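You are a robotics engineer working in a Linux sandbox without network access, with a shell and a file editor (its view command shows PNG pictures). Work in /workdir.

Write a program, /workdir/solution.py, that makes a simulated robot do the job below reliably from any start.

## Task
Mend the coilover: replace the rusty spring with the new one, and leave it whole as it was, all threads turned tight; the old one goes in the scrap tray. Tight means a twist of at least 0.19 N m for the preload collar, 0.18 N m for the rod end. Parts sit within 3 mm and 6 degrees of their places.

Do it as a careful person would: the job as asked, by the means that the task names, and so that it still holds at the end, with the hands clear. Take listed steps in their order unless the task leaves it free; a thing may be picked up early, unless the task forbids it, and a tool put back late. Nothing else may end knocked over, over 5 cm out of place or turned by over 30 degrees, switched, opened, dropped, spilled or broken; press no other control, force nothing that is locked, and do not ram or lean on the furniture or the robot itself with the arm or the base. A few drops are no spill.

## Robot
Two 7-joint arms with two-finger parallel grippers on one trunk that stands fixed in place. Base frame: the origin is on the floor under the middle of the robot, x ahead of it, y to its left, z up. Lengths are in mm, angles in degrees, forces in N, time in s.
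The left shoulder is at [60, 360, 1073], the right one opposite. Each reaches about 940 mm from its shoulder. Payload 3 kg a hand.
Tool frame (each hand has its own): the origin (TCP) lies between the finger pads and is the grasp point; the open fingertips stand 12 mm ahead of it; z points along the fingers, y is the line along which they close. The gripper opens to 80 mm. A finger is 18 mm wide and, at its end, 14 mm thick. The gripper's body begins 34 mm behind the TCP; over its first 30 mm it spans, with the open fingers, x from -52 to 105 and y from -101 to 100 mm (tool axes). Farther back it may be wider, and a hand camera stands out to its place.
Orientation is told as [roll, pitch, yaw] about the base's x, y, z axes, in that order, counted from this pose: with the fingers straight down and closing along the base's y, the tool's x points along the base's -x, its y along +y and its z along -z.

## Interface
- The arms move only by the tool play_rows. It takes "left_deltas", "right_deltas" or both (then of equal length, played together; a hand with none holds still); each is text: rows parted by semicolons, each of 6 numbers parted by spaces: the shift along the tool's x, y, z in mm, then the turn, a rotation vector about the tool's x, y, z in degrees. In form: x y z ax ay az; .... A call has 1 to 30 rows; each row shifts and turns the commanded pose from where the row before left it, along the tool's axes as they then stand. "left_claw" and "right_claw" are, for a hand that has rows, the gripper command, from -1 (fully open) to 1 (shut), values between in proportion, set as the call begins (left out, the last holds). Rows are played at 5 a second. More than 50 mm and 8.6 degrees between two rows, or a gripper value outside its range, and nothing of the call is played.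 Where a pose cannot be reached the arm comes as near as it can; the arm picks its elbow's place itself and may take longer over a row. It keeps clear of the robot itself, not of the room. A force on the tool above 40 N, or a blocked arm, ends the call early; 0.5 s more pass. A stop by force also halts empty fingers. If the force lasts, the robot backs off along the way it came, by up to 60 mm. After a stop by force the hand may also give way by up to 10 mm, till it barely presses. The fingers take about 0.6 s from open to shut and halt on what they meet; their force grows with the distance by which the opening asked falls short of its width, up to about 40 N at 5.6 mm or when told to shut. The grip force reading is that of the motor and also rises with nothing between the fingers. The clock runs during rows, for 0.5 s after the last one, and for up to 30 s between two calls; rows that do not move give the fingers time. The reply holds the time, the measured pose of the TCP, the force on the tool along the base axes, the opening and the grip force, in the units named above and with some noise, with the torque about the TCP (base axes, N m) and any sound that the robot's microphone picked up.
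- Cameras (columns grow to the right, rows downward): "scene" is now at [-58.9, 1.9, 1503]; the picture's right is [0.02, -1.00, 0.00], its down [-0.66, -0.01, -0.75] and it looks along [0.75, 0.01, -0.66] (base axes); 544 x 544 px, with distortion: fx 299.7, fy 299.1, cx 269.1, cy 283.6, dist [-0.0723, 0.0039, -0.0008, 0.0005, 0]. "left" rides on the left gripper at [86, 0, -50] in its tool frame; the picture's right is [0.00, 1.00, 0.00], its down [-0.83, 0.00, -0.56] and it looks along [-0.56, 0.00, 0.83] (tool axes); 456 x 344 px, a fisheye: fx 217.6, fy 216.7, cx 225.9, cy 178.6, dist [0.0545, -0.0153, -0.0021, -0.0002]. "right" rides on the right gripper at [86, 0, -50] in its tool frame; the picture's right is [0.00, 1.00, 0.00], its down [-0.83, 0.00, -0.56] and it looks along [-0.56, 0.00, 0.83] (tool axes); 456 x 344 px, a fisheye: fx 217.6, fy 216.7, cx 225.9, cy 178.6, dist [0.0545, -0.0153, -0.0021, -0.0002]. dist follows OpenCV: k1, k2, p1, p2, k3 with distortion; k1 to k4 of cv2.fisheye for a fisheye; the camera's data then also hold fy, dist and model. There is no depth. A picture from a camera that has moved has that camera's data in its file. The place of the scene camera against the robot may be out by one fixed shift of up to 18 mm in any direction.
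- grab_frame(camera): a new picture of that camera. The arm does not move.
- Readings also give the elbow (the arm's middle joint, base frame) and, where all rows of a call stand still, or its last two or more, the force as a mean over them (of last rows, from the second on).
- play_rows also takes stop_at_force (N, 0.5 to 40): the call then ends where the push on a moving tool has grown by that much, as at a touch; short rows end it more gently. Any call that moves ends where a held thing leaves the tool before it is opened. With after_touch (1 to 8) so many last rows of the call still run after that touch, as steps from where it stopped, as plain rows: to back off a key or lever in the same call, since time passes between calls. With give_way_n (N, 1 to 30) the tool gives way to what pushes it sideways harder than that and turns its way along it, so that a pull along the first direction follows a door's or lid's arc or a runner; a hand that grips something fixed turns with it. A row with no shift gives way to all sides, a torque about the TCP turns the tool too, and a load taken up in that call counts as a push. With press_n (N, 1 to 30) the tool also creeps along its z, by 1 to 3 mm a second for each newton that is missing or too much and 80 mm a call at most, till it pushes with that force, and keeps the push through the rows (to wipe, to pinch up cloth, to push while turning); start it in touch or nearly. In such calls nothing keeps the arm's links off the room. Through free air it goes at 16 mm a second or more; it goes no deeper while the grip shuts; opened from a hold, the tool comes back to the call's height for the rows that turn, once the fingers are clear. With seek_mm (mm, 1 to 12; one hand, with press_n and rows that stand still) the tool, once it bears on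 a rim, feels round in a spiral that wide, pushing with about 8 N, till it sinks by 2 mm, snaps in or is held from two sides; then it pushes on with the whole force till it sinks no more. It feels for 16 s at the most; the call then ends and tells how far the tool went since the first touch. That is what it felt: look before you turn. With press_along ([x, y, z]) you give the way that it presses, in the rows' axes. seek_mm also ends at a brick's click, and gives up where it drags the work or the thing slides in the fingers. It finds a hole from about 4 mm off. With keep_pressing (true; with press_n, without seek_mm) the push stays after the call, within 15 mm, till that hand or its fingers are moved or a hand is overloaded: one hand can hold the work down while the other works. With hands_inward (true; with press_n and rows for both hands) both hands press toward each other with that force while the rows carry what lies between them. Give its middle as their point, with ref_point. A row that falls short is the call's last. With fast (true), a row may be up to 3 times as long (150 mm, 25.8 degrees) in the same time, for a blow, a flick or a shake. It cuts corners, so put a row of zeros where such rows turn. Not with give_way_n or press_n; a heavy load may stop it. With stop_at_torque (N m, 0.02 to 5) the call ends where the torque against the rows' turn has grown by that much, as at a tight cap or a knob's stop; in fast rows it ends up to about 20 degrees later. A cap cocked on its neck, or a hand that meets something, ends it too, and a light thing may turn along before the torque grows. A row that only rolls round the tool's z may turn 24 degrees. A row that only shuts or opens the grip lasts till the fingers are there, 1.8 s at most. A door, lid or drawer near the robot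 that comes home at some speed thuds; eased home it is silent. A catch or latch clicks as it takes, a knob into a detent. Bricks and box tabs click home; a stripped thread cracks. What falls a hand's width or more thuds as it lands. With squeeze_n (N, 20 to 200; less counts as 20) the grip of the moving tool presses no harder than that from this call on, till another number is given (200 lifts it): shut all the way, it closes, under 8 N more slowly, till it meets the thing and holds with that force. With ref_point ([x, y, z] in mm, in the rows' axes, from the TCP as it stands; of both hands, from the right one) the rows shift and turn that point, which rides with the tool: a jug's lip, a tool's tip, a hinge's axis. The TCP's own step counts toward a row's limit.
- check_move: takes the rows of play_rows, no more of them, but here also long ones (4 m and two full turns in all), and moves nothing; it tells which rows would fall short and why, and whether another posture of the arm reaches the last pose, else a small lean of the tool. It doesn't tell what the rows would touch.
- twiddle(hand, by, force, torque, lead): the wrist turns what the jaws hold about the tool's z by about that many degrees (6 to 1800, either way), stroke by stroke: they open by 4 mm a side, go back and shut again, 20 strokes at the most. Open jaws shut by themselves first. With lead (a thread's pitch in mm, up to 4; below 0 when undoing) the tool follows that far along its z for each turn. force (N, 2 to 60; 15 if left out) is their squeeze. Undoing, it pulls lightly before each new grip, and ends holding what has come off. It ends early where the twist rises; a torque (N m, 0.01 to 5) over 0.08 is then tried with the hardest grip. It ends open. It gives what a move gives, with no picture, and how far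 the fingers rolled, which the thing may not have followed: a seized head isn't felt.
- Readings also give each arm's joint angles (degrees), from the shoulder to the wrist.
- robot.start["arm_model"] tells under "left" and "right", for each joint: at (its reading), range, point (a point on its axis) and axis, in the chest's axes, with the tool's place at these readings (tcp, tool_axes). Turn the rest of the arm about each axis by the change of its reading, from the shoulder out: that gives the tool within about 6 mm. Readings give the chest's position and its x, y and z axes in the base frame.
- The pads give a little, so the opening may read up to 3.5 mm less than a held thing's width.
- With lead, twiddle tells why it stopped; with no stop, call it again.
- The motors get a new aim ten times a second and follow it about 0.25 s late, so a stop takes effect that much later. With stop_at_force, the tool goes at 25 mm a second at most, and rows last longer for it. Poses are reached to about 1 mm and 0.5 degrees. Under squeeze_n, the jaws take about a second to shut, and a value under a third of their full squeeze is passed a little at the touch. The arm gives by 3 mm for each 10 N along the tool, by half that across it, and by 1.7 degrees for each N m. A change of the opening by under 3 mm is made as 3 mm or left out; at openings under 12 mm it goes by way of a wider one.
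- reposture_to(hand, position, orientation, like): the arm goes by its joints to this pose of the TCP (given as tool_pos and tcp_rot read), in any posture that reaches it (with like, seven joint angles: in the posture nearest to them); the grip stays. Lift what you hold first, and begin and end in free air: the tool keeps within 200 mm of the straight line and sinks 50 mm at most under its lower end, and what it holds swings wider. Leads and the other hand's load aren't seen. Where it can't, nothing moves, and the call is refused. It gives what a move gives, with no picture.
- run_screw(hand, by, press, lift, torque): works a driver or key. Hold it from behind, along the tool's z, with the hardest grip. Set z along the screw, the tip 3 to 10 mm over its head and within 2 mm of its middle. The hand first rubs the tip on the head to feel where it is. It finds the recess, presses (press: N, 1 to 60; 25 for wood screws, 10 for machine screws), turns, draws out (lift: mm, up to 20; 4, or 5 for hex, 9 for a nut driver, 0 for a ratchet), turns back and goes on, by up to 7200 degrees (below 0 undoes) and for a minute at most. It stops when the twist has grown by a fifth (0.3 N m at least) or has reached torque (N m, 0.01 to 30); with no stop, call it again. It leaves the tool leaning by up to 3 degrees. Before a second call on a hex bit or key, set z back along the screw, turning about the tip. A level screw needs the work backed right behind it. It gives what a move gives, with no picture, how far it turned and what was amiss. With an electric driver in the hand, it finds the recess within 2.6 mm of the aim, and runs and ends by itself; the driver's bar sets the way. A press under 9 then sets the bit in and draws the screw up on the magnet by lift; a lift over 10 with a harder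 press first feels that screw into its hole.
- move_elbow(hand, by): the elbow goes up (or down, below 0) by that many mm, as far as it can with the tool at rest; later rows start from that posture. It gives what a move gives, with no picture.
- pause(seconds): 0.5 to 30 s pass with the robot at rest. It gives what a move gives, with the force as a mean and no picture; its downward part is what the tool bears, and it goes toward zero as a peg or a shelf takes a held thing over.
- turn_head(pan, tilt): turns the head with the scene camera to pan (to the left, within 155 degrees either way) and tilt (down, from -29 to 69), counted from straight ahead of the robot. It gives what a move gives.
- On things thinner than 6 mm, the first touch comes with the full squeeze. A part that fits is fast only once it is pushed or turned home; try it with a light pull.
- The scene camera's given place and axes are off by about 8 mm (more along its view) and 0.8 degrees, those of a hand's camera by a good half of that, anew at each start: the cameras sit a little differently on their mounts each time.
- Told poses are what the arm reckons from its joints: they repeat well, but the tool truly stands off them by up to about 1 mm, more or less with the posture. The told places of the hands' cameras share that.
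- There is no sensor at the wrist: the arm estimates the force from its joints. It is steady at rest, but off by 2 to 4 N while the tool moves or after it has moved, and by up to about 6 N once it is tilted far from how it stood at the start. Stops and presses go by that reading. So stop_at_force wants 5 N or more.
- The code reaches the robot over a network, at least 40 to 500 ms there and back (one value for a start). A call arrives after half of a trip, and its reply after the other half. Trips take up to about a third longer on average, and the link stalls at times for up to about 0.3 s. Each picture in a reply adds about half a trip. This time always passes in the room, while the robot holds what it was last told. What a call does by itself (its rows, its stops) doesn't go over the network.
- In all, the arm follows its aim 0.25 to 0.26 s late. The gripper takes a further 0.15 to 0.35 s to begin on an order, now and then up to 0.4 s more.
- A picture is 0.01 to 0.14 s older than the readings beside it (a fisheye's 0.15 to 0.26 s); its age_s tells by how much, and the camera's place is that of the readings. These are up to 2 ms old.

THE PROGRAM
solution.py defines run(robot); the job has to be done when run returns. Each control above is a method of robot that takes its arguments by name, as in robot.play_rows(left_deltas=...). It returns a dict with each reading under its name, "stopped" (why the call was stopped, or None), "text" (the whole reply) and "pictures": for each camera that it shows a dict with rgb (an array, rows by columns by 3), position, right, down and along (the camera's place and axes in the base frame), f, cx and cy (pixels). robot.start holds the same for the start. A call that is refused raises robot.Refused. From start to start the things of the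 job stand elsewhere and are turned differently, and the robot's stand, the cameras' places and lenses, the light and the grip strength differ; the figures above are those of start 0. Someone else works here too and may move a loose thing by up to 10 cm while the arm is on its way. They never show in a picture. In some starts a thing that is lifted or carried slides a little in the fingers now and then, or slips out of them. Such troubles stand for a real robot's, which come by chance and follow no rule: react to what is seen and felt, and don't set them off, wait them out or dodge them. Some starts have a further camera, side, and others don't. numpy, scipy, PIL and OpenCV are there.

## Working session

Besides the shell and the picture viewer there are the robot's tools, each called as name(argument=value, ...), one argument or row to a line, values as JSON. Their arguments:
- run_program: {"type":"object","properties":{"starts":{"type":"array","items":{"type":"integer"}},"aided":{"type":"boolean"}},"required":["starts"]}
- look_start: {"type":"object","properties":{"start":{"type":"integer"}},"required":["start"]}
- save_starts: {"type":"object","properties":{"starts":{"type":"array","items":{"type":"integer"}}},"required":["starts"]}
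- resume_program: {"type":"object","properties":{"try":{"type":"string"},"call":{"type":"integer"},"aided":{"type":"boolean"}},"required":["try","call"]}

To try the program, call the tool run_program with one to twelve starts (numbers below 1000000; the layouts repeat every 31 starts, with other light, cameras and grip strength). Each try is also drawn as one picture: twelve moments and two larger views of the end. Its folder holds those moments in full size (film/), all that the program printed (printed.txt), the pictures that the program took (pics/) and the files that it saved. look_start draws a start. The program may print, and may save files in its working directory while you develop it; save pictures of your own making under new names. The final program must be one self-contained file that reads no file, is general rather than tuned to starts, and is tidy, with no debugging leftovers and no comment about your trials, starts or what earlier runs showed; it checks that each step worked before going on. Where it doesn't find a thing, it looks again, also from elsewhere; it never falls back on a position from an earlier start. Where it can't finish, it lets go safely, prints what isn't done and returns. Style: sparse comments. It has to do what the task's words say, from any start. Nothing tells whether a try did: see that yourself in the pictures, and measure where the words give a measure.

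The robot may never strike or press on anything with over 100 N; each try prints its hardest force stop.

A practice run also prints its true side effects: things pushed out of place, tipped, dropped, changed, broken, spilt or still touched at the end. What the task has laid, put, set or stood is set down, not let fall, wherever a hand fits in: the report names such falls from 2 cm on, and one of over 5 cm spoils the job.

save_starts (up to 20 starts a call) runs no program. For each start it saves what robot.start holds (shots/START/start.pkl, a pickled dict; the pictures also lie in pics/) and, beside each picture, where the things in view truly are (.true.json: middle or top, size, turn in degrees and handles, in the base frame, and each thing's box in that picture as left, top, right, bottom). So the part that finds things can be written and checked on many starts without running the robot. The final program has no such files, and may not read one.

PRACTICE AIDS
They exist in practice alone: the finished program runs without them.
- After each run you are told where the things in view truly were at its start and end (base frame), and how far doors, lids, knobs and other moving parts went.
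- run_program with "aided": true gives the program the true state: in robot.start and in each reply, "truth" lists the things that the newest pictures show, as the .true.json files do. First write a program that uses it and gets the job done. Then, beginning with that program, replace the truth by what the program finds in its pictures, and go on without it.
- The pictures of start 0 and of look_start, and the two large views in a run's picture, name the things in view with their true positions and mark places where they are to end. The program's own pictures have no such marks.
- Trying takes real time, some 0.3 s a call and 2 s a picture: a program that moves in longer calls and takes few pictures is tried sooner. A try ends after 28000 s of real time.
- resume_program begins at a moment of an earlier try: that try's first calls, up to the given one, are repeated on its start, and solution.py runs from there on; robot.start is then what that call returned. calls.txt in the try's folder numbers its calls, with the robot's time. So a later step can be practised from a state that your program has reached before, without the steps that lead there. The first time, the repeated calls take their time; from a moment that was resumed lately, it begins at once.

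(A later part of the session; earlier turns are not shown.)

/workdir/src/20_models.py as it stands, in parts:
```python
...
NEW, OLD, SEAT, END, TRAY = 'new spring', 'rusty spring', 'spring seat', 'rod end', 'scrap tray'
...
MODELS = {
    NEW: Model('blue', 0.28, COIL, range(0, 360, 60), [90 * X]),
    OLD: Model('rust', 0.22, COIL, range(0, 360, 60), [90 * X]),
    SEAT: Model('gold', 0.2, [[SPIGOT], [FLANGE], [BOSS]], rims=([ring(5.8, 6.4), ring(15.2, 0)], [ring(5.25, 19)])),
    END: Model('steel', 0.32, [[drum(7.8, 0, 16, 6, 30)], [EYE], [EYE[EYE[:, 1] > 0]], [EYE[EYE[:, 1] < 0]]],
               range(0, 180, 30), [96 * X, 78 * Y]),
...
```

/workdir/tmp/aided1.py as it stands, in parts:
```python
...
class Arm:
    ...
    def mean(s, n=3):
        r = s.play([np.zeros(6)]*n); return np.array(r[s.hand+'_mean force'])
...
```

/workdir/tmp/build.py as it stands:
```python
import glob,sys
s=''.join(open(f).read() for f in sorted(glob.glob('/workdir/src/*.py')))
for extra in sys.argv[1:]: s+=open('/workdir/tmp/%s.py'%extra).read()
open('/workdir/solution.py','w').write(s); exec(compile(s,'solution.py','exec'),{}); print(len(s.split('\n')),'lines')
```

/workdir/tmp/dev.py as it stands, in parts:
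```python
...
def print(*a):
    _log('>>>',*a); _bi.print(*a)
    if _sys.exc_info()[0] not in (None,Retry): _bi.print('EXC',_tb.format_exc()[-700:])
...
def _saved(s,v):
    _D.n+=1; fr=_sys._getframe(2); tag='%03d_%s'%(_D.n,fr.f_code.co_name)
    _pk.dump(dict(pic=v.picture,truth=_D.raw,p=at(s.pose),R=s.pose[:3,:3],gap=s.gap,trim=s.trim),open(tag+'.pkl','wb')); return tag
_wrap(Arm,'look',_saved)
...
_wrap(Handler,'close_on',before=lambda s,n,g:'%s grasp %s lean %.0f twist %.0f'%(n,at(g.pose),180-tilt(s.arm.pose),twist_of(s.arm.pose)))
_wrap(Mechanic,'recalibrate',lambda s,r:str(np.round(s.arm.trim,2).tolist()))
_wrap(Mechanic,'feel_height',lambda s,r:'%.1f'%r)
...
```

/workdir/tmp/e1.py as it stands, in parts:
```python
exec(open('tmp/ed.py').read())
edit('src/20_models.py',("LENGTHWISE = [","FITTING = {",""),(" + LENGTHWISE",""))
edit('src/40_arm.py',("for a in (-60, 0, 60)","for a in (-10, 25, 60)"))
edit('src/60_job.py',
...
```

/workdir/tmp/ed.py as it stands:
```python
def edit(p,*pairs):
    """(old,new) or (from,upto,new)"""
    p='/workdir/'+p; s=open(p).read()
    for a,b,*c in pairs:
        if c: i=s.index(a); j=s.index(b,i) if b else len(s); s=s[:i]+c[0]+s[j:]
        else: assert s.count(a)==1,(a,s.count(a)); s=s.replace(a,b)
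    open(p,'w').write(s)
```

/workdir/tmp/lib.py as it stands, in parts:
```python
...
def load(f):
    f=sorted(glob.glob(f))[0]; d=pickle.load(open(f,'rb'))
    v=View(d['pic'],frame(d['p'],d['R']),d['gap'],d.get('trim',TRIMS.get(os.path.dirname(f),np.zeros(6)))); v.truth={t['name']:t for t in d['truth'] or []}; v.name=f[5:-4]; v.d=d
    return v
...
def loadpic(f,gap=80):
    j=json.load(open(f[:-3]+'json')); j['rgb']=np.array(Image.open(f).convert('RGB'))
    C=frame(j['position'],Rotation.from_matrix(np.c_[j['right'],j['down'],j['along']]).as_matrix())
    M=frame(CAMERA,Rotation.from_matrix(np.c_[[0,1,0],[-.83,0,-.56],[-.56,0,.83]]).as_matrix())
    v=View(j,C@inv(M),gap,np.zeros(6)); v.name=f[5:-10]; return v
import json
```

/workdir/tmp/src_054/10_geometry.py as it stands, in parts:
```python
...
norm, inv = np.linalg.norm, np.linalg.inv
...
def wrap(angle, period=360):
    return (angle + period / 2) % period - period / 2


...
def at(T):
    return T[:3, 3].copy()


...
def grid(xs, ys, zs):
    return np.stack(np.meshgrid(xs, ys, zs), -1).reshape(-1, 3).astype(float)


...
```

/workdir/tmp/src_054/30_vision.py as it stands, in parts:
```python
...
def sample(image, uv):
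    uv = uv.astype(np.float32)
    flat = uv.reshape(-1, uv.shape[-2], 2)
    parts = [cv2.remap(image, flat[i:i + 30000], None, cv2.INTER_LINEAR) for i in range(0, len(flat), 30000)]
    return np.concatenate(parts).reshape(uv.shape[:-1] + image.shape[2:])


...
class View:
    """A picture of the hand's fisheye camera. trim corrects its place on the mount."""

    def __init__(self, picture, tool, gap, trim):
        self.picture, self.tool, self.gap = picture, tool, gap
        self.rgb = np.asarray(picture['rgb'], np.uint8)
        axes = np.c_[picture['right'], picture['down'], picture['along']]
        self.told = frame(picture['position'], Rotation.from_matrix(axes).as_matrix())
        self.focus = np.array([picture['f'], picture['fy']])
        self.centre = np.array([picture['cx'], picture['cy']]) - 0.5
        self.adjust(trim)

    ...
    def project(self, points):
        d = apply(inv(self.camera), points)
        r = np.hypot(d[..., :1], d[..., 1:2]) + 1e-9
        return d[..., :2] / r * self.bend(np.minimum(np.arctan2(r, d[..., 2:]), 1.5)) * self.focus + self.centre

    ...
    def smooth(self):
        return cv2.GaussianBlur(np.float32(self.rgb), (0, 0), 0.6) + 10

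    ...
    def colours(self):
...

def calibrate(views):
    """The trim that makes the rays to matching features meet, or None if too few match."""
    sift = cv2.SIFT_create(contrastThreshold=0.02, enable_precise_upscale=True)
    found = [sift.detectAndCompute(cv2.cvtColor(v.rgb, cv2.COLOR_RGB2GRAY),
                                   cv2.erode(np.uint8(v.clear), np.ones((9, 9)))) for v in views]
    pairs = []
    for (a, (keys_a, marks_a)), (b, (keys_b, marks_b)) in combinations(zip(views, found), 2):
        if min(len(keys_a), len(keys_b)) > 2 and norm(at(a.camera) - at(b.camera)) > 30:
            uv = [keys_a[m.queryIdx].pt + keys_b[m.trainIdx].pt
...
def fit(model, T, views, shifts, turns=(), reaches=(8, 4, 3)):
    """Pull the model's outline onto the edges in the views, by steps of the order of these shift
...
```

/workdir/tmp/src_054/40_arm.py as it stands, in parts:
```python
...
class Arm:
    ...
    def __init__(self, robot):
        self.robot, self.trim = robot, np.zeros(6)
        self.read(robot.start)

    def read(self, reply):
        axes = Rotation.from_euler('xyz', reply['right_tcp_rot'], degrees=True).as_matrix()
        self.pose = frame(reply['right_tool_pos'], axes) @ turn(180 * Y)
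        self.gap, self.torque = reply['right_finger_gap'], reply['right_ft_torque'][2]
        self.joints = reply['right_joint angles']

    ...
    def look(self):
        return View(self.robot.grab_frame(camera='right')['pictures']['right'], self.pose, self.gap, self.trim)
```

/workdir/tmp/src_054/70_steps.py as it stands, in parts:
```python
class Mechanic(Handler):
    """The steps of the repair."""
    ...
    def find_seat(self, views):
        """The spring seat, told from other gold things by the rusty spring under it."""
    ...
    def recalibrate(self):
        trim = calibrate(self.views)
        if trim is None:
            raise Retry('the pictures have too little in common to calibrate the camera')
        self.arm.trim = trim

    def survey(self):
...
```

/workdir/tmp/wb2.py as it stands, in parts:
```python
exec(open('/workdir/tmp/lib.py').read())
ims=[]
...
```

View /workdir/tmp/m.png

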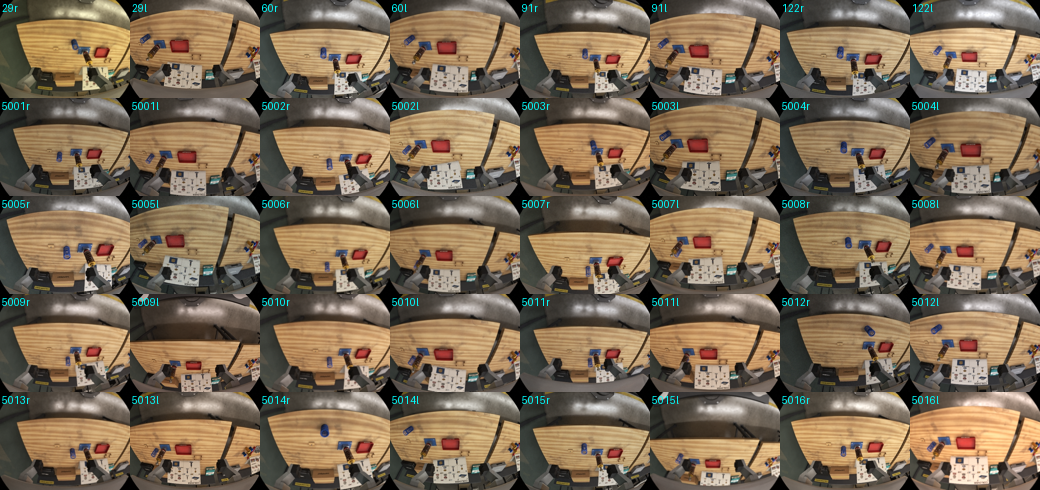

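```bash
cd /workdir && rm -rf tmp/src_065 && cp -r src tmp/src_065 && python3 - <<'E'
exec(open('tmp/ed.py').read())
edit('src/30_vision.py',
 ('''trim corrects its place on the mount."""''','''trim corrects its place on the mount, gains its colour cast."""'''),
 ("""    def __init__(self, picture, tool, gap, trim):
        self.picture, self.tool, self.gap = picture, tool, gap""","""    def __init__(self, picture, tool, gap, trim, gains):
        self.picture, self.tool, self.gap, self.gains = picture, tool, gap, gains"""),
 ("cv2.GaussianBlur(np.float32(self.rgb), (0, 0), 0.6) + 10","cv2.GaussianBlur(np.float32(self.rgb * self.gains), (0, 0), 0.6) + 10"),
 ("def calibrate(views):",'''def balance(views):
    """The gains that give the bench, which fills the middle of these views, the hue of pale wood."""
    pixels = np.concatenate([view.rgb[40:190, 120:336].reshape(-1, 3) for view in views]) + 1.0
    gains = [1.25, 1, 0.715] / np.median(pixels / pixels[:, 1:2], axis=0)
    return gains / gains.mean()


def calibrate(views):'''))
edit('src/40_arm.py',
 ("self.robot, self.trim = robot, np.zeros(6)","self.robot, self.trim, self.gains = robot, np.zeros(6), np.ones(3)"),
 ("        return View(self.robot.grab_frame(camera='right')['pictures']['right'], self.pose, self.gap, self.trim)","""        picture = self.robot.grab_frame(camera='right')['pictures']['right']
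        return View(picture, self.pose, self.gap, self.trim, self.gains)"""))
edit('src/70_steps.py',
 ("        self.arm.trim = trim\n","""        self.arm.trim, self.arm.gains = trim, balance(self.views[:3])
        for view in self.views:
            view.gains = self.arm.gains
"""))
s=open('tmp/lib.py').read().replace("np.zeros(6)))); v.truth","np.zeros(6))),d.get('gains',1)); v.truth").replace("gap,np.zeros(6)); v.name","gap,np.zeros(6),1); v.name"); open('tmp/lib.py','w').write(s)
s=open('tmp/dev.py').read().replace("trim=s.trim)","trim=s.trim,gains=s.gains)").replace("str(np.round(s.arm.trim,2).tolist())","str(np.round(np.r_[s.arm.trim,s.arm.gains],2).tolist())"); open('tmp/dev.py','w').write(s)
E
cat > tmp/wb3.py <<'E'
exec(open('/workdir/tmp/lib.py').read())
from multiprocessing import Pool
D={}
for d in sorted(glob.glob('runs/0[2-9]*_start*')):
    F=sorted(glob.glob(d+'/pics/*right.png')); s=int(d.split('start')[1])
    if len(F)>=8 and norm(at(loadpic(F[2]).tool)-[640,-250,1120])<20: D[s]=F
def one(s):
    cv2.setNumThreads(1)
    V=[loadpic(f) for f in D[s][1:4]]; g=balance(V); t=calibrate(V)
    if t is None: return s,None
    for v in V: v.gains=g
    v=V[1]; w=np.median(sample(v.smooth,v.project(grid(range(620,1000,10),range(-560,100,10),[740]))),0)
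    T=Mechanic.find_seat(None,V)
    if T is None: return s,None
    below=at(T)-np.outer(range(20,90,5),Z)
    return s,np.r_[-np.diff(np.log(w)),fit(MODELS[SEAT],T,V,np.eye(3))[1],max(sample(v.colours['rust'],v.project(below)).mean() for v in V),T[0,3]-808,wrap(T[1,3]+130,50),T[2,3]-920]
with Pool(4) as p: R=p.map(one,list(D))
print('none',[s for s,r in R if r is None]); K=np.array([s for s,r in R if r is not None]); A=np.array([r for s,r in R if r is not None])
print(len(A),'a b q rust dx dy dz'); print(np.median(A,0),A.std(0)); print(A.min(0),K[A.argmin(0)]); print(A.max(0),K[A.argmax(0)]); print(dict(R)[29])
E
nproc; time OMP_NUM_THREADS=1 python3 tmp/wb3.py
```

```text
2
none []
83 a b q rust dx dy dz
[ 0.24  0.32  0.3   0.82 -0.71 -0.05 -0.58] [0.   0.01 0.02 0.07 0.72 1.08 1.31]
[ 0.23  0.31  0.26  0.63 -2.29 -3.06 -3.08] [ 5 73 95 29 72 27 75]
[0.25 0.34 0.35 0.93 1.16 2.38 3.09] [25  1 20 26 16 33 45]
[ 0.25  0.32  0.29  0.63 -0.29  1.37 -2.47]
real	0m48.470s
user	1m25.716s
sys	0m7.127s
```

```bash
cd /workdir && sed -i 's/\[1.25, 1, 0.715\]/[1.21, 1, 0.72]/' src/30_vision.py && cat > tmp/iq.py <<'E'
exec(open('/workdir/tmp/lib.py').read())
def metrics(rgb):
    g=np.float32(rgb).mean(2)[20:320,90:370]
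    n=cv2.filter2D(np.float32(rgb[60:170,150:300]).mean(2),-1,np.outer([1,-2,1],[1,-2,1]))
    def e(x): return np.percentile(np.hypot(*np.gradient(x)),99.5)
    return np.median(g[60:150]),np.median(abs(n))*1.48/6,e(g)/e(cv2.GaussianBlur(g,(0,0),1.5))
if __name__=='__main__':
    S={}
    for f in glob.glob('runs/0[2-9]*_start*/pics/000_[rl]*t.png')+glob.glob('shots/*/pics/000_[rl]*t.png'):
        k=f.split('/')[1].split('start')[-1]+f.split('_')[-1][0]
        if k not in S:
            v=loadpic(f); S[k]=np.r_[metrics(v.rgb),-np.diff(np.log(balance([v])))]
    K=np.array(list(S)); A=np.array(list(S.values())); print(len(A))
    for i,n in enumerate(('bright','noise','sharp','a','b')):
        o=A[:,i].argsort(); print(n,np.percentile(A[:,i],[0,2,10,50,90,98,100]),K[o[:3]],K[o[-3:]])
E
python3 tmp/iq.py; ls runs/047_start133/*.pkl | sed 's/.*\///; s/.pkl//' | tr '\n' ' '
```

```text
204
bright [ 51.    74.96 119.2  139.5  158.9  177.25 185.67] ['5009l' '5015l' '131l'] ['96l' '5016l' '35r']
noise [0.33 0.33 0.33 0.58 0.96 1.07 1.15] ['66r' '5016l' '95r'] ['14l' '22r' '41l']
sharp [1.49 1.54 1.62 1.94 2.28 2.34 2.48] ['5006r' '5016l' '37r'] ['70r' '28r' '125l']
a [-0.09 -0.06 -0.04  0.01  0.05  0.09  0.13] ['94r' '68r' '5016l'] ['96r' '131l' '96l']
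b [-0.2  -0.05 -0.03  0.02  0.07  0.12  0.19] ['29r' '10r' '29l'] ['7r' '131l' '100l']
001_add_view 002_add_view 003_add_view 004_add_view 005_add_view 006_add_view 007_add_view 008_confirm 009_is_caught 010_is_caught 011_remove_end 012_watch_out 013_has_slid 014_has_slid 015_confirm 016_confirm 017_close_on 018_remove_seat 019_spring_is_down 020_spring_is_down 021_spring_is_down 022_watch_out 023_has_slid 024_has_slid 025_confirm 026_confirm 027_close_on 028_guide_is_down 029_watch_out 030_has_slid 031_scrap_spring 032_has_slid 033_has_slid 034_confirm 035_confirm 036_confirm 037_close_on 038_has_slid 039_has_slid 040_confirm 041_confirm 042_confirm 043_close_on 044_has_slid 045_confirm 046_confirm 047_confirm 048_close_on 049_has_slid 050_start_end 051_has_slid 052_is_caught 053_is_caught 054_confirm 055_check_tray 
```

```bash
cd /workdir && python3 tmp/build.py && awk 'length>120' solution.py
```

```text
1474 lines
```

run_program(
  starts=[29,5006],
)

```text
start 29: the program ran to its end; ended at 492 s after 307 calls; force stops 1, the hardest at 40 N; side effects: none; picture: runs/067_start29/film.png
truly, at the start (base frame, mm): damper middle [808.0, -180.0, 850.0], turned -90.0 degrees; spring guide middle [808.0, -180.0, 822.0], turned -89.0 degrees; bump stop middle [808.0, -180.0, 893.0], turned -90.0 degrees; spring middle [710.0, -296.0, 793.0], turned -120.0 degrees; top spring seat middle [808.0, -180.0, 929.0], turned -90.0 degrees; preload collar middle [808.0, -180.0, 810.0], turned -90.0 degrees; rod end middle [808.0, -180.0, 960.0], turned -90.0 degrees; rusty spring middle [808.0, -180.0, 872.0], turned -90.0 degrees; scrap top [822.0, 35.0, 744.0], turned -90.0 degrees
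truly, at the end (base frame, mm): damper middle [808.0, -180.0, 850.0], turned -93.0 degrees; spring guide middle [808.0, -180.0, 822.0], turned -89.0 degrees; bump stop middle [808.0, -180.0, 894.0], turned -87.0 degrees; spring middle [808.0, -180.0, 872.0], turned -119.0 degrees; top spring seat middle [808.0, -180.0, 929.0], turned -119.0 degrees; preload collar middle [808.0, -180.0, 810.0], turned -93.0 degrees; rod end middle [808.0, -180.0, 960.0], turned -93.0 degrees; rusty spring middle [812.0, 14.0, 797.0], turned -72.0 degrees; scrap top [822.0, 35.0, 744.0], turned -90.0 degrees
The coilover is mended.

start 5006: the program ran to its end; ended at 536 s after 313 calls; force stops 0; side effects: none; picture: runs/067_start5006/film.png
truly, at the start (base frame, mm): damper middle [808.0, -230.0, 850.0], turned -90.0 degrees; spring guide middle [808.0, -230.0, 822.0], turned -89.0 degrees; bump stop middle [808.0, -230.0, 893.0], turned -90.0 degrees; spring middle [962.0, -377.0, 793.0], turned -28.0 degrees; top spring seat middle [808.0, -230.0, 929.0], turned -90.0 degrees; preload collar middle [808.0, -230.0, 810.0], turned -90.0 degrees; rod end middle [808.0, -230.0, 960.0], turned -90.0 degrees; rusty spring middle [808.0, -230.0, 872.0], turned -90.0 degrees; scrap top [822.0, -15.0, 744.0], turned -90.0 degrees
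truly, at the end (base frame, mm): damper middle [808.0, -230.0, 850.0], turned -93.0 degrees; spring guide middle [808.0, -230.0, 822.0], turned -93.0 degrees; bump stop middle [808.0, -230.0, 894.0], turned -98.0 degrees; spring middle [808.0, -230.0, 872.0], turned -38.0 degrees; top spring seat middle [808.0, -230.0, 929.0], turned -104.0 degrees; preload collar middle [808.0, -230.0, 810.0], turned -93.0 degrees; rod end middle [808.0, -230.0, 960.0], turned -91.0 degrees; rusty spring middle [809.0, -31.0, 797.0], turned -82.0 degrees; scrap top [822.0, -15.0, 744.0], turned -90.0 degrees
The coilover is mended.
```

run_program(
  starts=[200000,200001,200002,200003,200004,200005,200006,200007,200008,200009,200010,200011],
)

```text
start 200000: the program ran to its end; ended at 614 s after 359 calls; force stops 0; side effects: none; picture: runs/068_start200000/film.png
truly, at the start (base frame, mm): damper middle [808.0, -180.0, 850.0], turned -90.0 degrees; spring guide middle [808.0, -180.0, 822.0], turned -89.0 degrees; bump stop middle [808.0, -180.0, 893.0], turned -90.0 degrees; spring middle [897.0, -333.0, 793.0], turned 80.0 degrees; top spring seat middle [808.0, -180.0, 929.0], turned -90.0 degrees; preload collar middle [808.0, -180.0, 810.0], turned -90.0 degrees; rod end middle [808.0, -180.0, 960.0], turned -90.0 degrees; rusty spring middle [808.0, -180.0, 872.0], turned -90.0 degrees; scrap top [822.0, 35.0, 744.0], turned -90.0 degrees
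truly, at the end (base frame, mm): damper middle [808.0, -180.0, 850.0], turned -93.0 degrees; spring guide middle [808.0, -180.0, 822.0], turned -96.0 degrees; bump stop middle [808.0, -180.0, 894.0], turned -92.0 degrees; spring middle [808.0, -180.0, 872.0], turned 81.0 degrees; top spring seat middle [808.0, -180.0, 929.0], turned -60.0 degrees; preload collar middle [808.0, -180.0, 810.0], turned -93.0 degrees; rod end middle [808.0, -180.0, 960.0], turned -91.0 degrees; rusty spring middle [810.0, 21.0, 797.0], turned -76.0 degrees; scrap top [822.0, 35.0, 744.0], turned -90.0 degrees
Held up: the spring seat slipped out of the fingers.
Held up: the rusty spring slipped out of the fingers.
Held up: the rusty spring is not where it was.
Held up: the spring seat has moved.
The coilover is mended.

start 200001: the program ran to its end; ended at 614 s after 334 calls; force stops 0; side effects: none; picture: runs/068_start200001/film.png
truly, at the start (base frame, mm): damper middle [808.0, -230.0, 850.0], turned -90.0 degrees; spring guide middle [808.0, -230.0, 822.0], turned -89.0 degrees; bump stop middle [808.0, -230.0, 893.0], turned -90.0 degrees; spring middle [922.0, -284.0, 793.0], turned -159.0 degrees; top spring seat middle [808.0, -230.0, 929.0], turned -90.0 degrees; preload collar middle [808.0, -230.0, 810.0], turned -90.0 degrees; rod end middle [808.0, -230.0, 960.0], turned -90.0 degrees; rusty spring middle [808.0, -230.0, 872.0], turned -90.0 degrees; scrap top [822.0, -15.0, 744.0], turned -90.0 degrees
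truly, at the end (base frame, mm): damper middle [808.0, -230.0, 850.0], turned -93.0 degrees; spring guide middle [808.0, -230.0, 822.0], turned -93.0 degrees; bump stop middle [808.0, -230.0, 894.0], turned -92.0 degrees; spring middle [808.0, -230.0, 872.0], turned -165.0 degrees; top spring seat middle [808.0, -230.0, 929.0], turned -85.0 degrees; preload collar middle [808.0, -230.0, 810.0], turned -93.0 degrees; rod end middle [808.0, -230.0, 960.0], turned -92.0 degrees; rusty spring middle [808.0, -26.0, 797.0], turned -81.0 degrees; scrap top [822.0, -15.0, 744.0], turned -90.0 degrees
Held up: the spring seat has moved.
The coilover is mended.

start 200002: the program ran to its end; ended at 600 s after 354 calls; force stops 0; side effects: none; picture: runs/068_start200002/film.png
truly, at the start (base frame, mm): damper middle [808.0, -130.0, 850.0], turned -90.0 degrees; spring guide middle [808.0, -130.0, 822.0], turned -89.0 degrees; bump stop middle [808.0, -130.0, 893.0], turned -90.0 degrees; spring middle [626.0, -180.0, 793.0], turned -159.0 degrees; top spring seat middle [808.0, -130.0, 929.0], turned -90.0 degrees; preload collar middle [808.0, -130.0, 810.0], turned -90.0 degrees; rod end middle [808.0, -130.0, 960.0], turned -90.0 degrees; rusty spring middle [808.0, -130.0, 872.0], turned -90.0 degrees; scrap top [822.0, 85.0, 744.0], turned -90.0 degrees
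truly, at the end (base frame, mm): damper middle [808.0, -130.0, 850.0], turned -93.0 degrees; spring guide middle [808.0, -130.0, 822.0], turned -93.0 degrees; bump stop middle [808.0, -130.0, 894.0], turned -95.0 degrees; spring middle [808.0, -130.0, 872.0], turned -170.0 degrees; top spring seat middle [808.0, -130.0, 929.0], turned -137.0 degrees; preload collar middle [808.0, -130.0, 810.0], turned -93.0 degrees; rod end middle [808.0, -130.0, 960.0], turned -92.0 degrees; rusty spring middle [811.0, 66.0, 797.0], turned -78.0 degrees; scrap top [822.0, 85.0, 744.0], turned -90.0 degrees
Held up: the spring seat slipped out of the fingers.
The coilover is mended.

start 200003: the program ran to its end; ended at 576 s after 325 calls; force stops 0; side effects: none; picture: runs/068_start200003/film.png
truly, at the start (base frame, mm): damper middle [808.0, -230.0, 850.0], turned -90.0 degrees; spring guide middle [808.0, -230.0, 822.0], turned -89.0 degrees; bump stop middle [808.0, -230.0, 893.0], turned -90.0 degrees; spring middle [845.0, -362.0, 793.0], turned 107.0 degrees; top spring seat middle [808.0, -230.0, 929.0], turned -90.0 degrees; preload collar middle [808.0, -230.0, 810.0], turned -90.0 degrees; rod end middle [808.0, -230.0, 960.0], turned -90.0 degrees; rusty spring middle [808.0, -230.0, 872.0], turned -90.0 degrees; scrap top [822.0, -15.0, 744.0], turned -90.0 degrees
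truly, at the end (base frame, mm): damper middle [808.0, -230.0, 850.0], turned -93.0 degrees; spring guide middle [809.0, -229.0, 822.0], turned -90.0 degrees; bump stop middle [808.0, -230.0, 894.0], turned -92.0 degrees; spring middle [808.0, -230.0, 872.0], turned 106.0 degrees; top spring seat middle [808.0, -230.0, 929.0], turned -94.0 degrees; preload collar middle [808.0, -230.0, 810.0], turned -93.0 degrees; rod end middle [808.0, -230.0, 960.0], turned -92.0 degrees; rusty spring middle [807.0, -33.0, 797.0], turned -166.0 degrees; scrap top [822.0, -15.0, 744.0], turned -90.0 degrees
Held up: the spring seat slipped out of the fingers.
The coilover is mended.

start 200004: the program ran to its end; ended at 558 s after 325 calls; force stops 0; side effects: none; picture: runs/068_start200004/film.png
truly, at the start (base frame, mm): damper middle [808.0, -130.0, 850.0], turned -90.0 degrees; spring guide middle [808.0, -130.0, 822.0], turned -89.0 degrees; bump stop middle [808.0, -130.0, 893.0], turned -90.0 degrees; spring middle [641.0, -310.0, 793.0], turned -86.0 degrees; top spring seat middle [808.0, -130.0, 929.0], turned -90.0 degrees; preload collar middle [808.0, -130.0, 810.0], turned -90.0 degrees; rod end middle [808.0, -130.0, 960.0], turned -90.0 degrees; rusty spring middle [808.0, -130.0, 872.0], turned -90.0 degrees; scrap top [822.0, 85.0, 744.0], turned -90.0 degrees
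truly, at the end (base frame, mm): damper middle [808.0, -130.0, 850.0], turned -88.0 degrees; spring guide middle [807.0, -130.0, 822.0], turned -87.0 degrees; bump stop middle [808.0, -130.0, 894.0], turned -88.0 degrees; spring middle [808.0, -130.0, 872.0], turned -86.0 degrees; top spring seat middle [808.0, -130.0, 929.0], turned -96.0 degrees; preload collar middle [808.0, -130.0, 810.0], turned -88.0 degrees; rod end middle [751.0, -299.0, 751.0], turned -175.0 degrees; rusty spring middle [812.0, 64.0, 797.0], turned -81.0 degrees; scrap top [822.0, 85.0, 744.0], turned -90.0 degrees
Held up: the spring seat slipped out of the fingers.
Held up: the spring seat slipped out of the fingers.
Held up: the rod end slipped out of the fingers.
Held up: the rod end cannot be brought to its place as it is held.
Held up: the rod end cannot be set down as it is held.
Held up: the rod end cannot be set down as it is held.
Held up: the rod end cannot be brought to its place as it is held.
Held up: the rod end cannot be set down as it is held.
Held up: the rod end cannot be set down as it is held.
Held up: the rod end cannot be set down as it is held.
Held up: the rod end cannot be set down as it is held.
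Held up: the rod end cannot be set down as it is held.
Held up: the rod end cannot be set down as it is held.
Held up: the rod end cannot be set down as it is held.
Held up: the rod end cannot be set down as it is held.
Held up: the rod end cannot be set down as it is held.
Held up: the rod end cannot be set down as it is held.
Held up: the rod end cannot be set down as it is held.
Held up: the rod end cannot be set down as it is held.
Held up: the rod end cannot be set down as it is held.
Held up: the rod end cannot be set down as it is held.
Held up: the rod end cannot be set down as it is held.
Held up: the rod end cannot be set down as it is held.
Held up: the rod end cannot be set down as it is held.
Held up: the rod end cannot be set down as it is held.
Held up: the rod end cannot be set down as it is held.
Not done: refit and tighten the rod end; see that the rusty spring is still in the tray.

start 200005: the program ran to its end; ended at 731 s after 486 calls; force stops 0; side effects: none; picture: runs/068_start200005/film.png
truly, at the start (base frame, mm): damper middle [808.0, -180.0, 850.0], turned -90.0 degrees; spring guide middle [808.0, -180.0, 822.0], turned -89.0 degrees; bump stop middle [808.0, -180.0, 893.0], turned -90.0 degrees; spring middle [715.0, -322.0, 793.0], turned -75.0 degrees; top spring seat middle [808.0, -180.0, 929.0], turned -90.0 degrees; preload collar middle [808.0, -180.0, 810.0], turned -90.0 degrees; rod end middle [808.0, -180.0, 960.0], turned -90.0 degrees; rusty spring middle [808.0, -180.0, 872.0], turned -90.0 degrees; scrap top [822.0, 35.0, 744.0], turned -90.0 degrees
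truly, at the end (base frame, mm): damper middle [808.0, -180.0, 850.0], turned -93.0 degrees; spring guide middle [807.0, -180.0, 822.0], turned -91.0 degrees; bump stop middle [808.0, -180.0, 894.0], turned -87.0 degrees; spring middle [808.0, -180.0, 872.0], turned -80.0 degrees; top spring seat middle [808.0, -180.0, 929.0], turned -86.0 degrees; preload collar middle [808.0, -180.0, 810.0], turned -93.0 degrees; rod end middle [808.0, -180.0, 960.0], turned 88.0 degrees; rusty spring middle [808.0, 15.0, 797.0], turned 77.0 degrees; scrap top [822.0, 35.0, 744.0], turned -90.0 degrees
Held up: the rod end slipped out of the fingers.
Held up: two parts stay stuck together.
Held up: the rusty spring does not come to rest where it should.
Held up: the new spring slipped out of the fingers.
Held up: the new spring is not where it was.
Held up: the rod end slipped out of the fingers.
The coilover is mended.

start 200006: the program ran to its end; ended at 477 s after 309 calls; force stops 0; side effects: none; picture: runs/068_start200006/film.png
truly, at the start (base frame, mm): damper middle [808.0, -180.0, 850.0], turned -90.0 degrees; spring guide middle [808.0, -180.0, 822.0], turned -89.0 degrees; bump stop middle [808.0, -180.0, 893.0], turned -90.0 degrees; spring middle [838.0, -317.0, 793.0], turned 154.0 degrees; top spring seat middle [808.0, -180.0, 929.0], turned -90.0 degrees; preload collar middle [808.0, -180.0, 810.0], turned -90.0 degrees; rod end middle [808.0, -180.0, 960.0], turned -90.0 degrees; rusty spring middle [808.0, -180.0, 872.0], turned -90.0 degrees; scrap top [822.0, 35.0, 744.0], turned -90.0 degrees
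truly, at the end (base frame, mm): damper middle [808.0, -180.0, 850.0], turned -93.0 degrees; spring guide middle [809.0, -180.0, 822.0], turned -93.0 degrees; bump stop middle [808.0, -180.0, 894.0], turned -87.0 degrees; spring middle [808.0, -180.0, 872.0], turned 159.0 degrees; top spring seat middle [808.0, -180.0, 929.0], turned -93.0 degrees; preload collar middle [808.0, -180.0, 810.0], turned -93.0 degrees; rod end middle [808.0, -180.0, 960.0], turned -92.0 degrees; rusty spring middle [817.0, 12.0, 797.0], turned -169.0 degrees; scrap top [822.0, 35.0, 744.0], turned -90.0 degrees
The coilover is mended.

start 200007: the program ran to its end; ended at 551 s after 349 calls; force stops 0; side effects: none; picture: runs/068_start200007/film.png
truly, at the start (base frame, mm): damper middle [808.0, -130.0, 850.0], turned -90.0 degrees; bump stop middle [808.0, -130.0, 893.0], turned -90.0 degrees; spring middle [687.0, -137.0, 793.0], turned 109.0 degrees; top spring seat middle [808.0, -130.0, 929.0], turned -90.0 degrees; preload collar middle [808.0, -130.0, 810.0], turned -90.0 degrees; rod end middle [808.0, -130.0, 960.0], turned -90.0 degrees; rusty spring middle [808.0, -130.0, 872.0], turned -90.0 degrees; scrap top [822.0, 85.0, 744.0], turned -90.0 degrees
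truly, at the end (base frame, mm): damper middle [808.0, -131.0, 850.0], turned -93.0 degrees; spring guide middle [808.0, -131.0, 822.0], turned -92.0 degrees; bump stop middle [808.0, -131.0, 894.0], turned -94.0 degrees; spring middle [808.0, -131.0, 872.0], turned 98.0 degrees; top spring seat middle [808.0, -131.0, 929.0], turned -84.0 degrees; preload collar middle [808.0, -131.0, 810.0], turned -93.0 degrees; rod end middle [808.0, -131.0, 960.0], turned -93.0 degrees; rusty spring middle [811.0, 69.0, 797.0], turned -80.0 degrees; scrap top [822.0, 85.0, 744.0], turned -90.0 degrees
Held up: the rod end slipped out of the fingers.
The coilover is mended.

start 200008: the program ran to its end; ended at 480 s after 314 calls; force stops 0; side effects: none; picture: runs/068_start200008/film.png
truly, at the start (base frame, mm): damper middle [808.0, -130.0, 850.0], turned -90.0 degrees; bump stop middle [808.0, -130.0, 893.0], turned -90.0 degrees; spring middle [649.0, -158.0, 793.0], turned -118.0 degrees; top spring seat middle [808.0, -130.0, 929.0], turned -90.0 degrees; preload collar middle [808.0, -130.0, 810.0], turned -90.0 degrees; rod end middle [808.0, -130.0, 960.0], turned -90.0 degrees; rusty spring middle [808.0, -130.0, 872.0], turned -90.0 degrees; scrap top [822.0, 85.0, 744.0], turned -90.0 degrees
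truly, at the end (base frame, mm): damper middle [808.0, -130.0, 850.0], turned -93.0 degrees; spring guide middle [808.0, -130.0, 822.0], turned -93.0 degrees; bump stop middle [808.0, -130.0, 894.0], turned -91.0 degrees; spring middle [808.0, -131.0, 872.0], turned -138.0 degrees; top spring seat middle [808.0, -130.0, 929.0], turned -69.0 degrees; preload collar middle [808.0, -130.0, 810.0], turned -93.0 degrees; rod end middle [808.0, -130.0, 960.0], turned -91.0 degrees; rusty spring middle [812.0, 64.0, 797.0], turned -80.0 degrees; scrap top [822.0, 85.0, 744.0], turned -90.0 degrees
Held up: the new spring has moved.
The coilover is mended.

start 200009: the program ran to its end; ended at 514 s after 329 calls; force stops 0; side effects: none; picture: runs/068_start200009/film.png
truly, at the start (base frame, mm): damper middle [808.0, -230.0, 850.0], turned -90.0 degrees; spring guide middle [808.0, -230.0, 822.0], turned -89.0 degrees; bump stop middle [808.0, -230.0, 893.0], turned -90.0 degrees; spring middle [683.0, -308.0, 793.0], turned 3.0 degrees; top spring seat middle [808.0, -230.0, 929.0], turned -90.0 degrees; preload collar middle [808.0, -230.0, 810.0], turned -90.0 degrees; rod end middle [808.0, -230.0, 960.0], turned -90.0 degrees; rusty spring middle [808.0, -230.0, 872.0], turned -90.0 degrees; scrap top [822.0, -15.0, 744.0], turned -90.0 degrees
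truly, at the end (base frame, mm): damper middle [808.0, -230.0, 850.0], turned -93.0 degrees; spring guide middle [808.0, -231.0, 822.0], turned -90.0 degrees; bump stop middle [808.0, -230.0, 894.0], turned -93.0 degrees; spring middle [809.0, -230.0, 872.0], turned 1.0 degrees; top spring seat middle [808.0, -230.0, 929.0], turned -82.0 degrees; preload collar middle [808.0, -230.0, 810.0], turned -93.0 degrees; rod end middle [808.0, -230.0, 960.0], turned 87.0 degrees; rusty spring middle [816.0, -22.0, 797.0], turned -80.0 degrees; scrap top [822.0, -15.0, 744.0], turned -90.0 degrees
Held up: the rusty spring is not where it was.
The coilover is mended.

start 200010: the program ran to its end; ended at 607 s after 320 calls; force stops 0; side effects: none; picture: runs/068_start200010/film.png
truly, at the start (base frame, mm): damper middle [808.0, -180.0, 850.0], turned -90.0 degrees; spring guide middle [808.0, -180.0, 822.0], turned -89.0 degrees; bump stop middle [808.0, -180.0, 893.0], turned -90.0 degrees; spring middle [710.0, -296.0, 793.0], turned -120.0 degrees; top spring seat middle [808.0, -180.0, 929.0], turned -90.0 degrees; preload collar middle [808.0, -180.0, 810.0], turned -90.0 degrees; rod end middle [808.0, -180.0, 960.0], turned -90.0 degrees; rusty spring middle [808.0, -180.0, 872.0], turned -90.0 degrees; scrap top [822.0, 35.0, 744.0], turned -90.0 degrees
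truly, at the end (base frame, mm): damper middle [808.0, -180.0, 850.0], turned -93.0 degrees; spring guide middle [808.0, -180.0, 822.0], turned -92.0 degrees; bump stop middle [808.0, -180.0, 894.0], turned -87.0 degrees; spring middle [808.0, -181.0, 872.0], turned -118.0 degrees; top spring seat middle [808.0, -180.0, 929.0], turned -123.0 degrees; preload collar middle [808.0, -180.0, 810.0], turned -93.0 degrees; rod end middle [808.0, -180.0, 960.0], turned -92.0 degrees; rusty spring middle [814.0, 12.0, 797.0], turned -79.0 degrees; scrap top [822.0, 35.0, 744.0], turned -90.0 degrees
The coilover is mended.

start 200011: the program ran to its end; ended at 485 s after 307 calls; force stops 0; side effects: none; picture: runs/068_start200011/film.png
truly, at the start (base frame, mm): damper middle [808.0, -130.0, 850.0], turned -90.0 degrees; spring guide middle [808.0, -130.0, 822.0], turned -89.0 degrees; bump stop middle [808.0, -130.0, 893.0], turned -90.0 degrees; spring middle [803.0, -275.0, 793.0], turned 110.0 degrees; top spring seat middle [808.0, -130.0, 929.0], turned -90.0 degrees; preload collar middle [808.0, -130.0, 810.0], turned -90.0 degrees; rod end middle [808.0, -130.0, 960.0], turned -90.0 degrees; rusty spring middle [808.0, -130.0, 872.0], turned -90.0 degrees; scrap top [822.0, 85.0, 744.0], turned -90.0 degrees
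truly, at the end (base frame, mm): damper middle [808.0, -131.0, 850.0], turned -93.0 degrees; spring guide middle [809.0, -130.0, 822.0], turned -91.0 degrees; bump stop middle [808.0, -131.0, 894.0], turned -92.0 degrees; spring middle [808.0, -130.0, 872.0], turned 121.0 degrees; top spring seat middle [808.0, -131.0, 929.0], turned -76.0 degrees; preload collar middle [808.0, -131.0, 810.0], turned -93.0 degrees; rod end middle [808.0, -131.0, 960.0], turned -93.0 degrees; rusty spring middle [811.0, 65.0, 797.0], turned -78.0 degrees; scrap top [822.0, 85.0, 744.0], turned -90.0 degrees
The coilover is mended.
```

```bash
cd /workdir && cmp solution.py runs/068_start200011/solution.py && wc -l solution.py && ls runs | tail -16 && cat runs/*start200004/printed.txt && ls runs/*start200004
```

```text
1473 solution.py
065_start29
065_start30
067_start29
067_start5006
068_start200000
068_start200001
068_start200002
068_start200003
068_start200004
068_start200005
068_start200006
068_start200007
068_start200008
068_start200009
068_start200010
068_start200011
Held up: the spring seat slipped out of the fingers.
Held up: the spring seat slipped out of the fingers.
Held up: the rod end slipped out of the fingers.
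Held up: the rod end cannot be brought to its place as it is held.
Held up: the rod end cannot be set down as it is held.
Held up: the rod end cannot be set down as it is held.
Held up: the rod end cannot be brought to its place as it is held.
Held up: the rod end cannot be set down as it is held.
Held up: the rod end cannot be set down as it is held.
Held up: the rod end cannot be set down as it is held.
Held up: the rod end cannot be set down as it is held.
Held up: the rod end cannot be set down as it is held.
Held up: the rod end cannot be set down as it is held.
Held up: the rod end cannot be set down as it is held.
Held up: the rod end cannot be set down as it is held.
Held up: the rod end cannot be set down as it is held.
Held up: the rod end cannot be set down as it is held.
Held up: the rod end cannot be set down as it is held.
Held up: the rod end cannot be set down as it is held.
Held up: the rod end cannot be set down as it is held.
Held up: the rod end cannot be set down as it is held.
Held up: the rod end cannot be set down as it is held.
Held up: the rod end cannot be set down as it is held.
Held up: the rod end cannot be set down as it is held.
Held up: the rod end cannot be set down as it is held.
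Held up: the rod end cannot be set down as it is held.
Not done: refit and tighten the rod end; see that the rusty spring is still in the tray.
calls.txt
film
film.png
pics
printed.txt
solution.py
```

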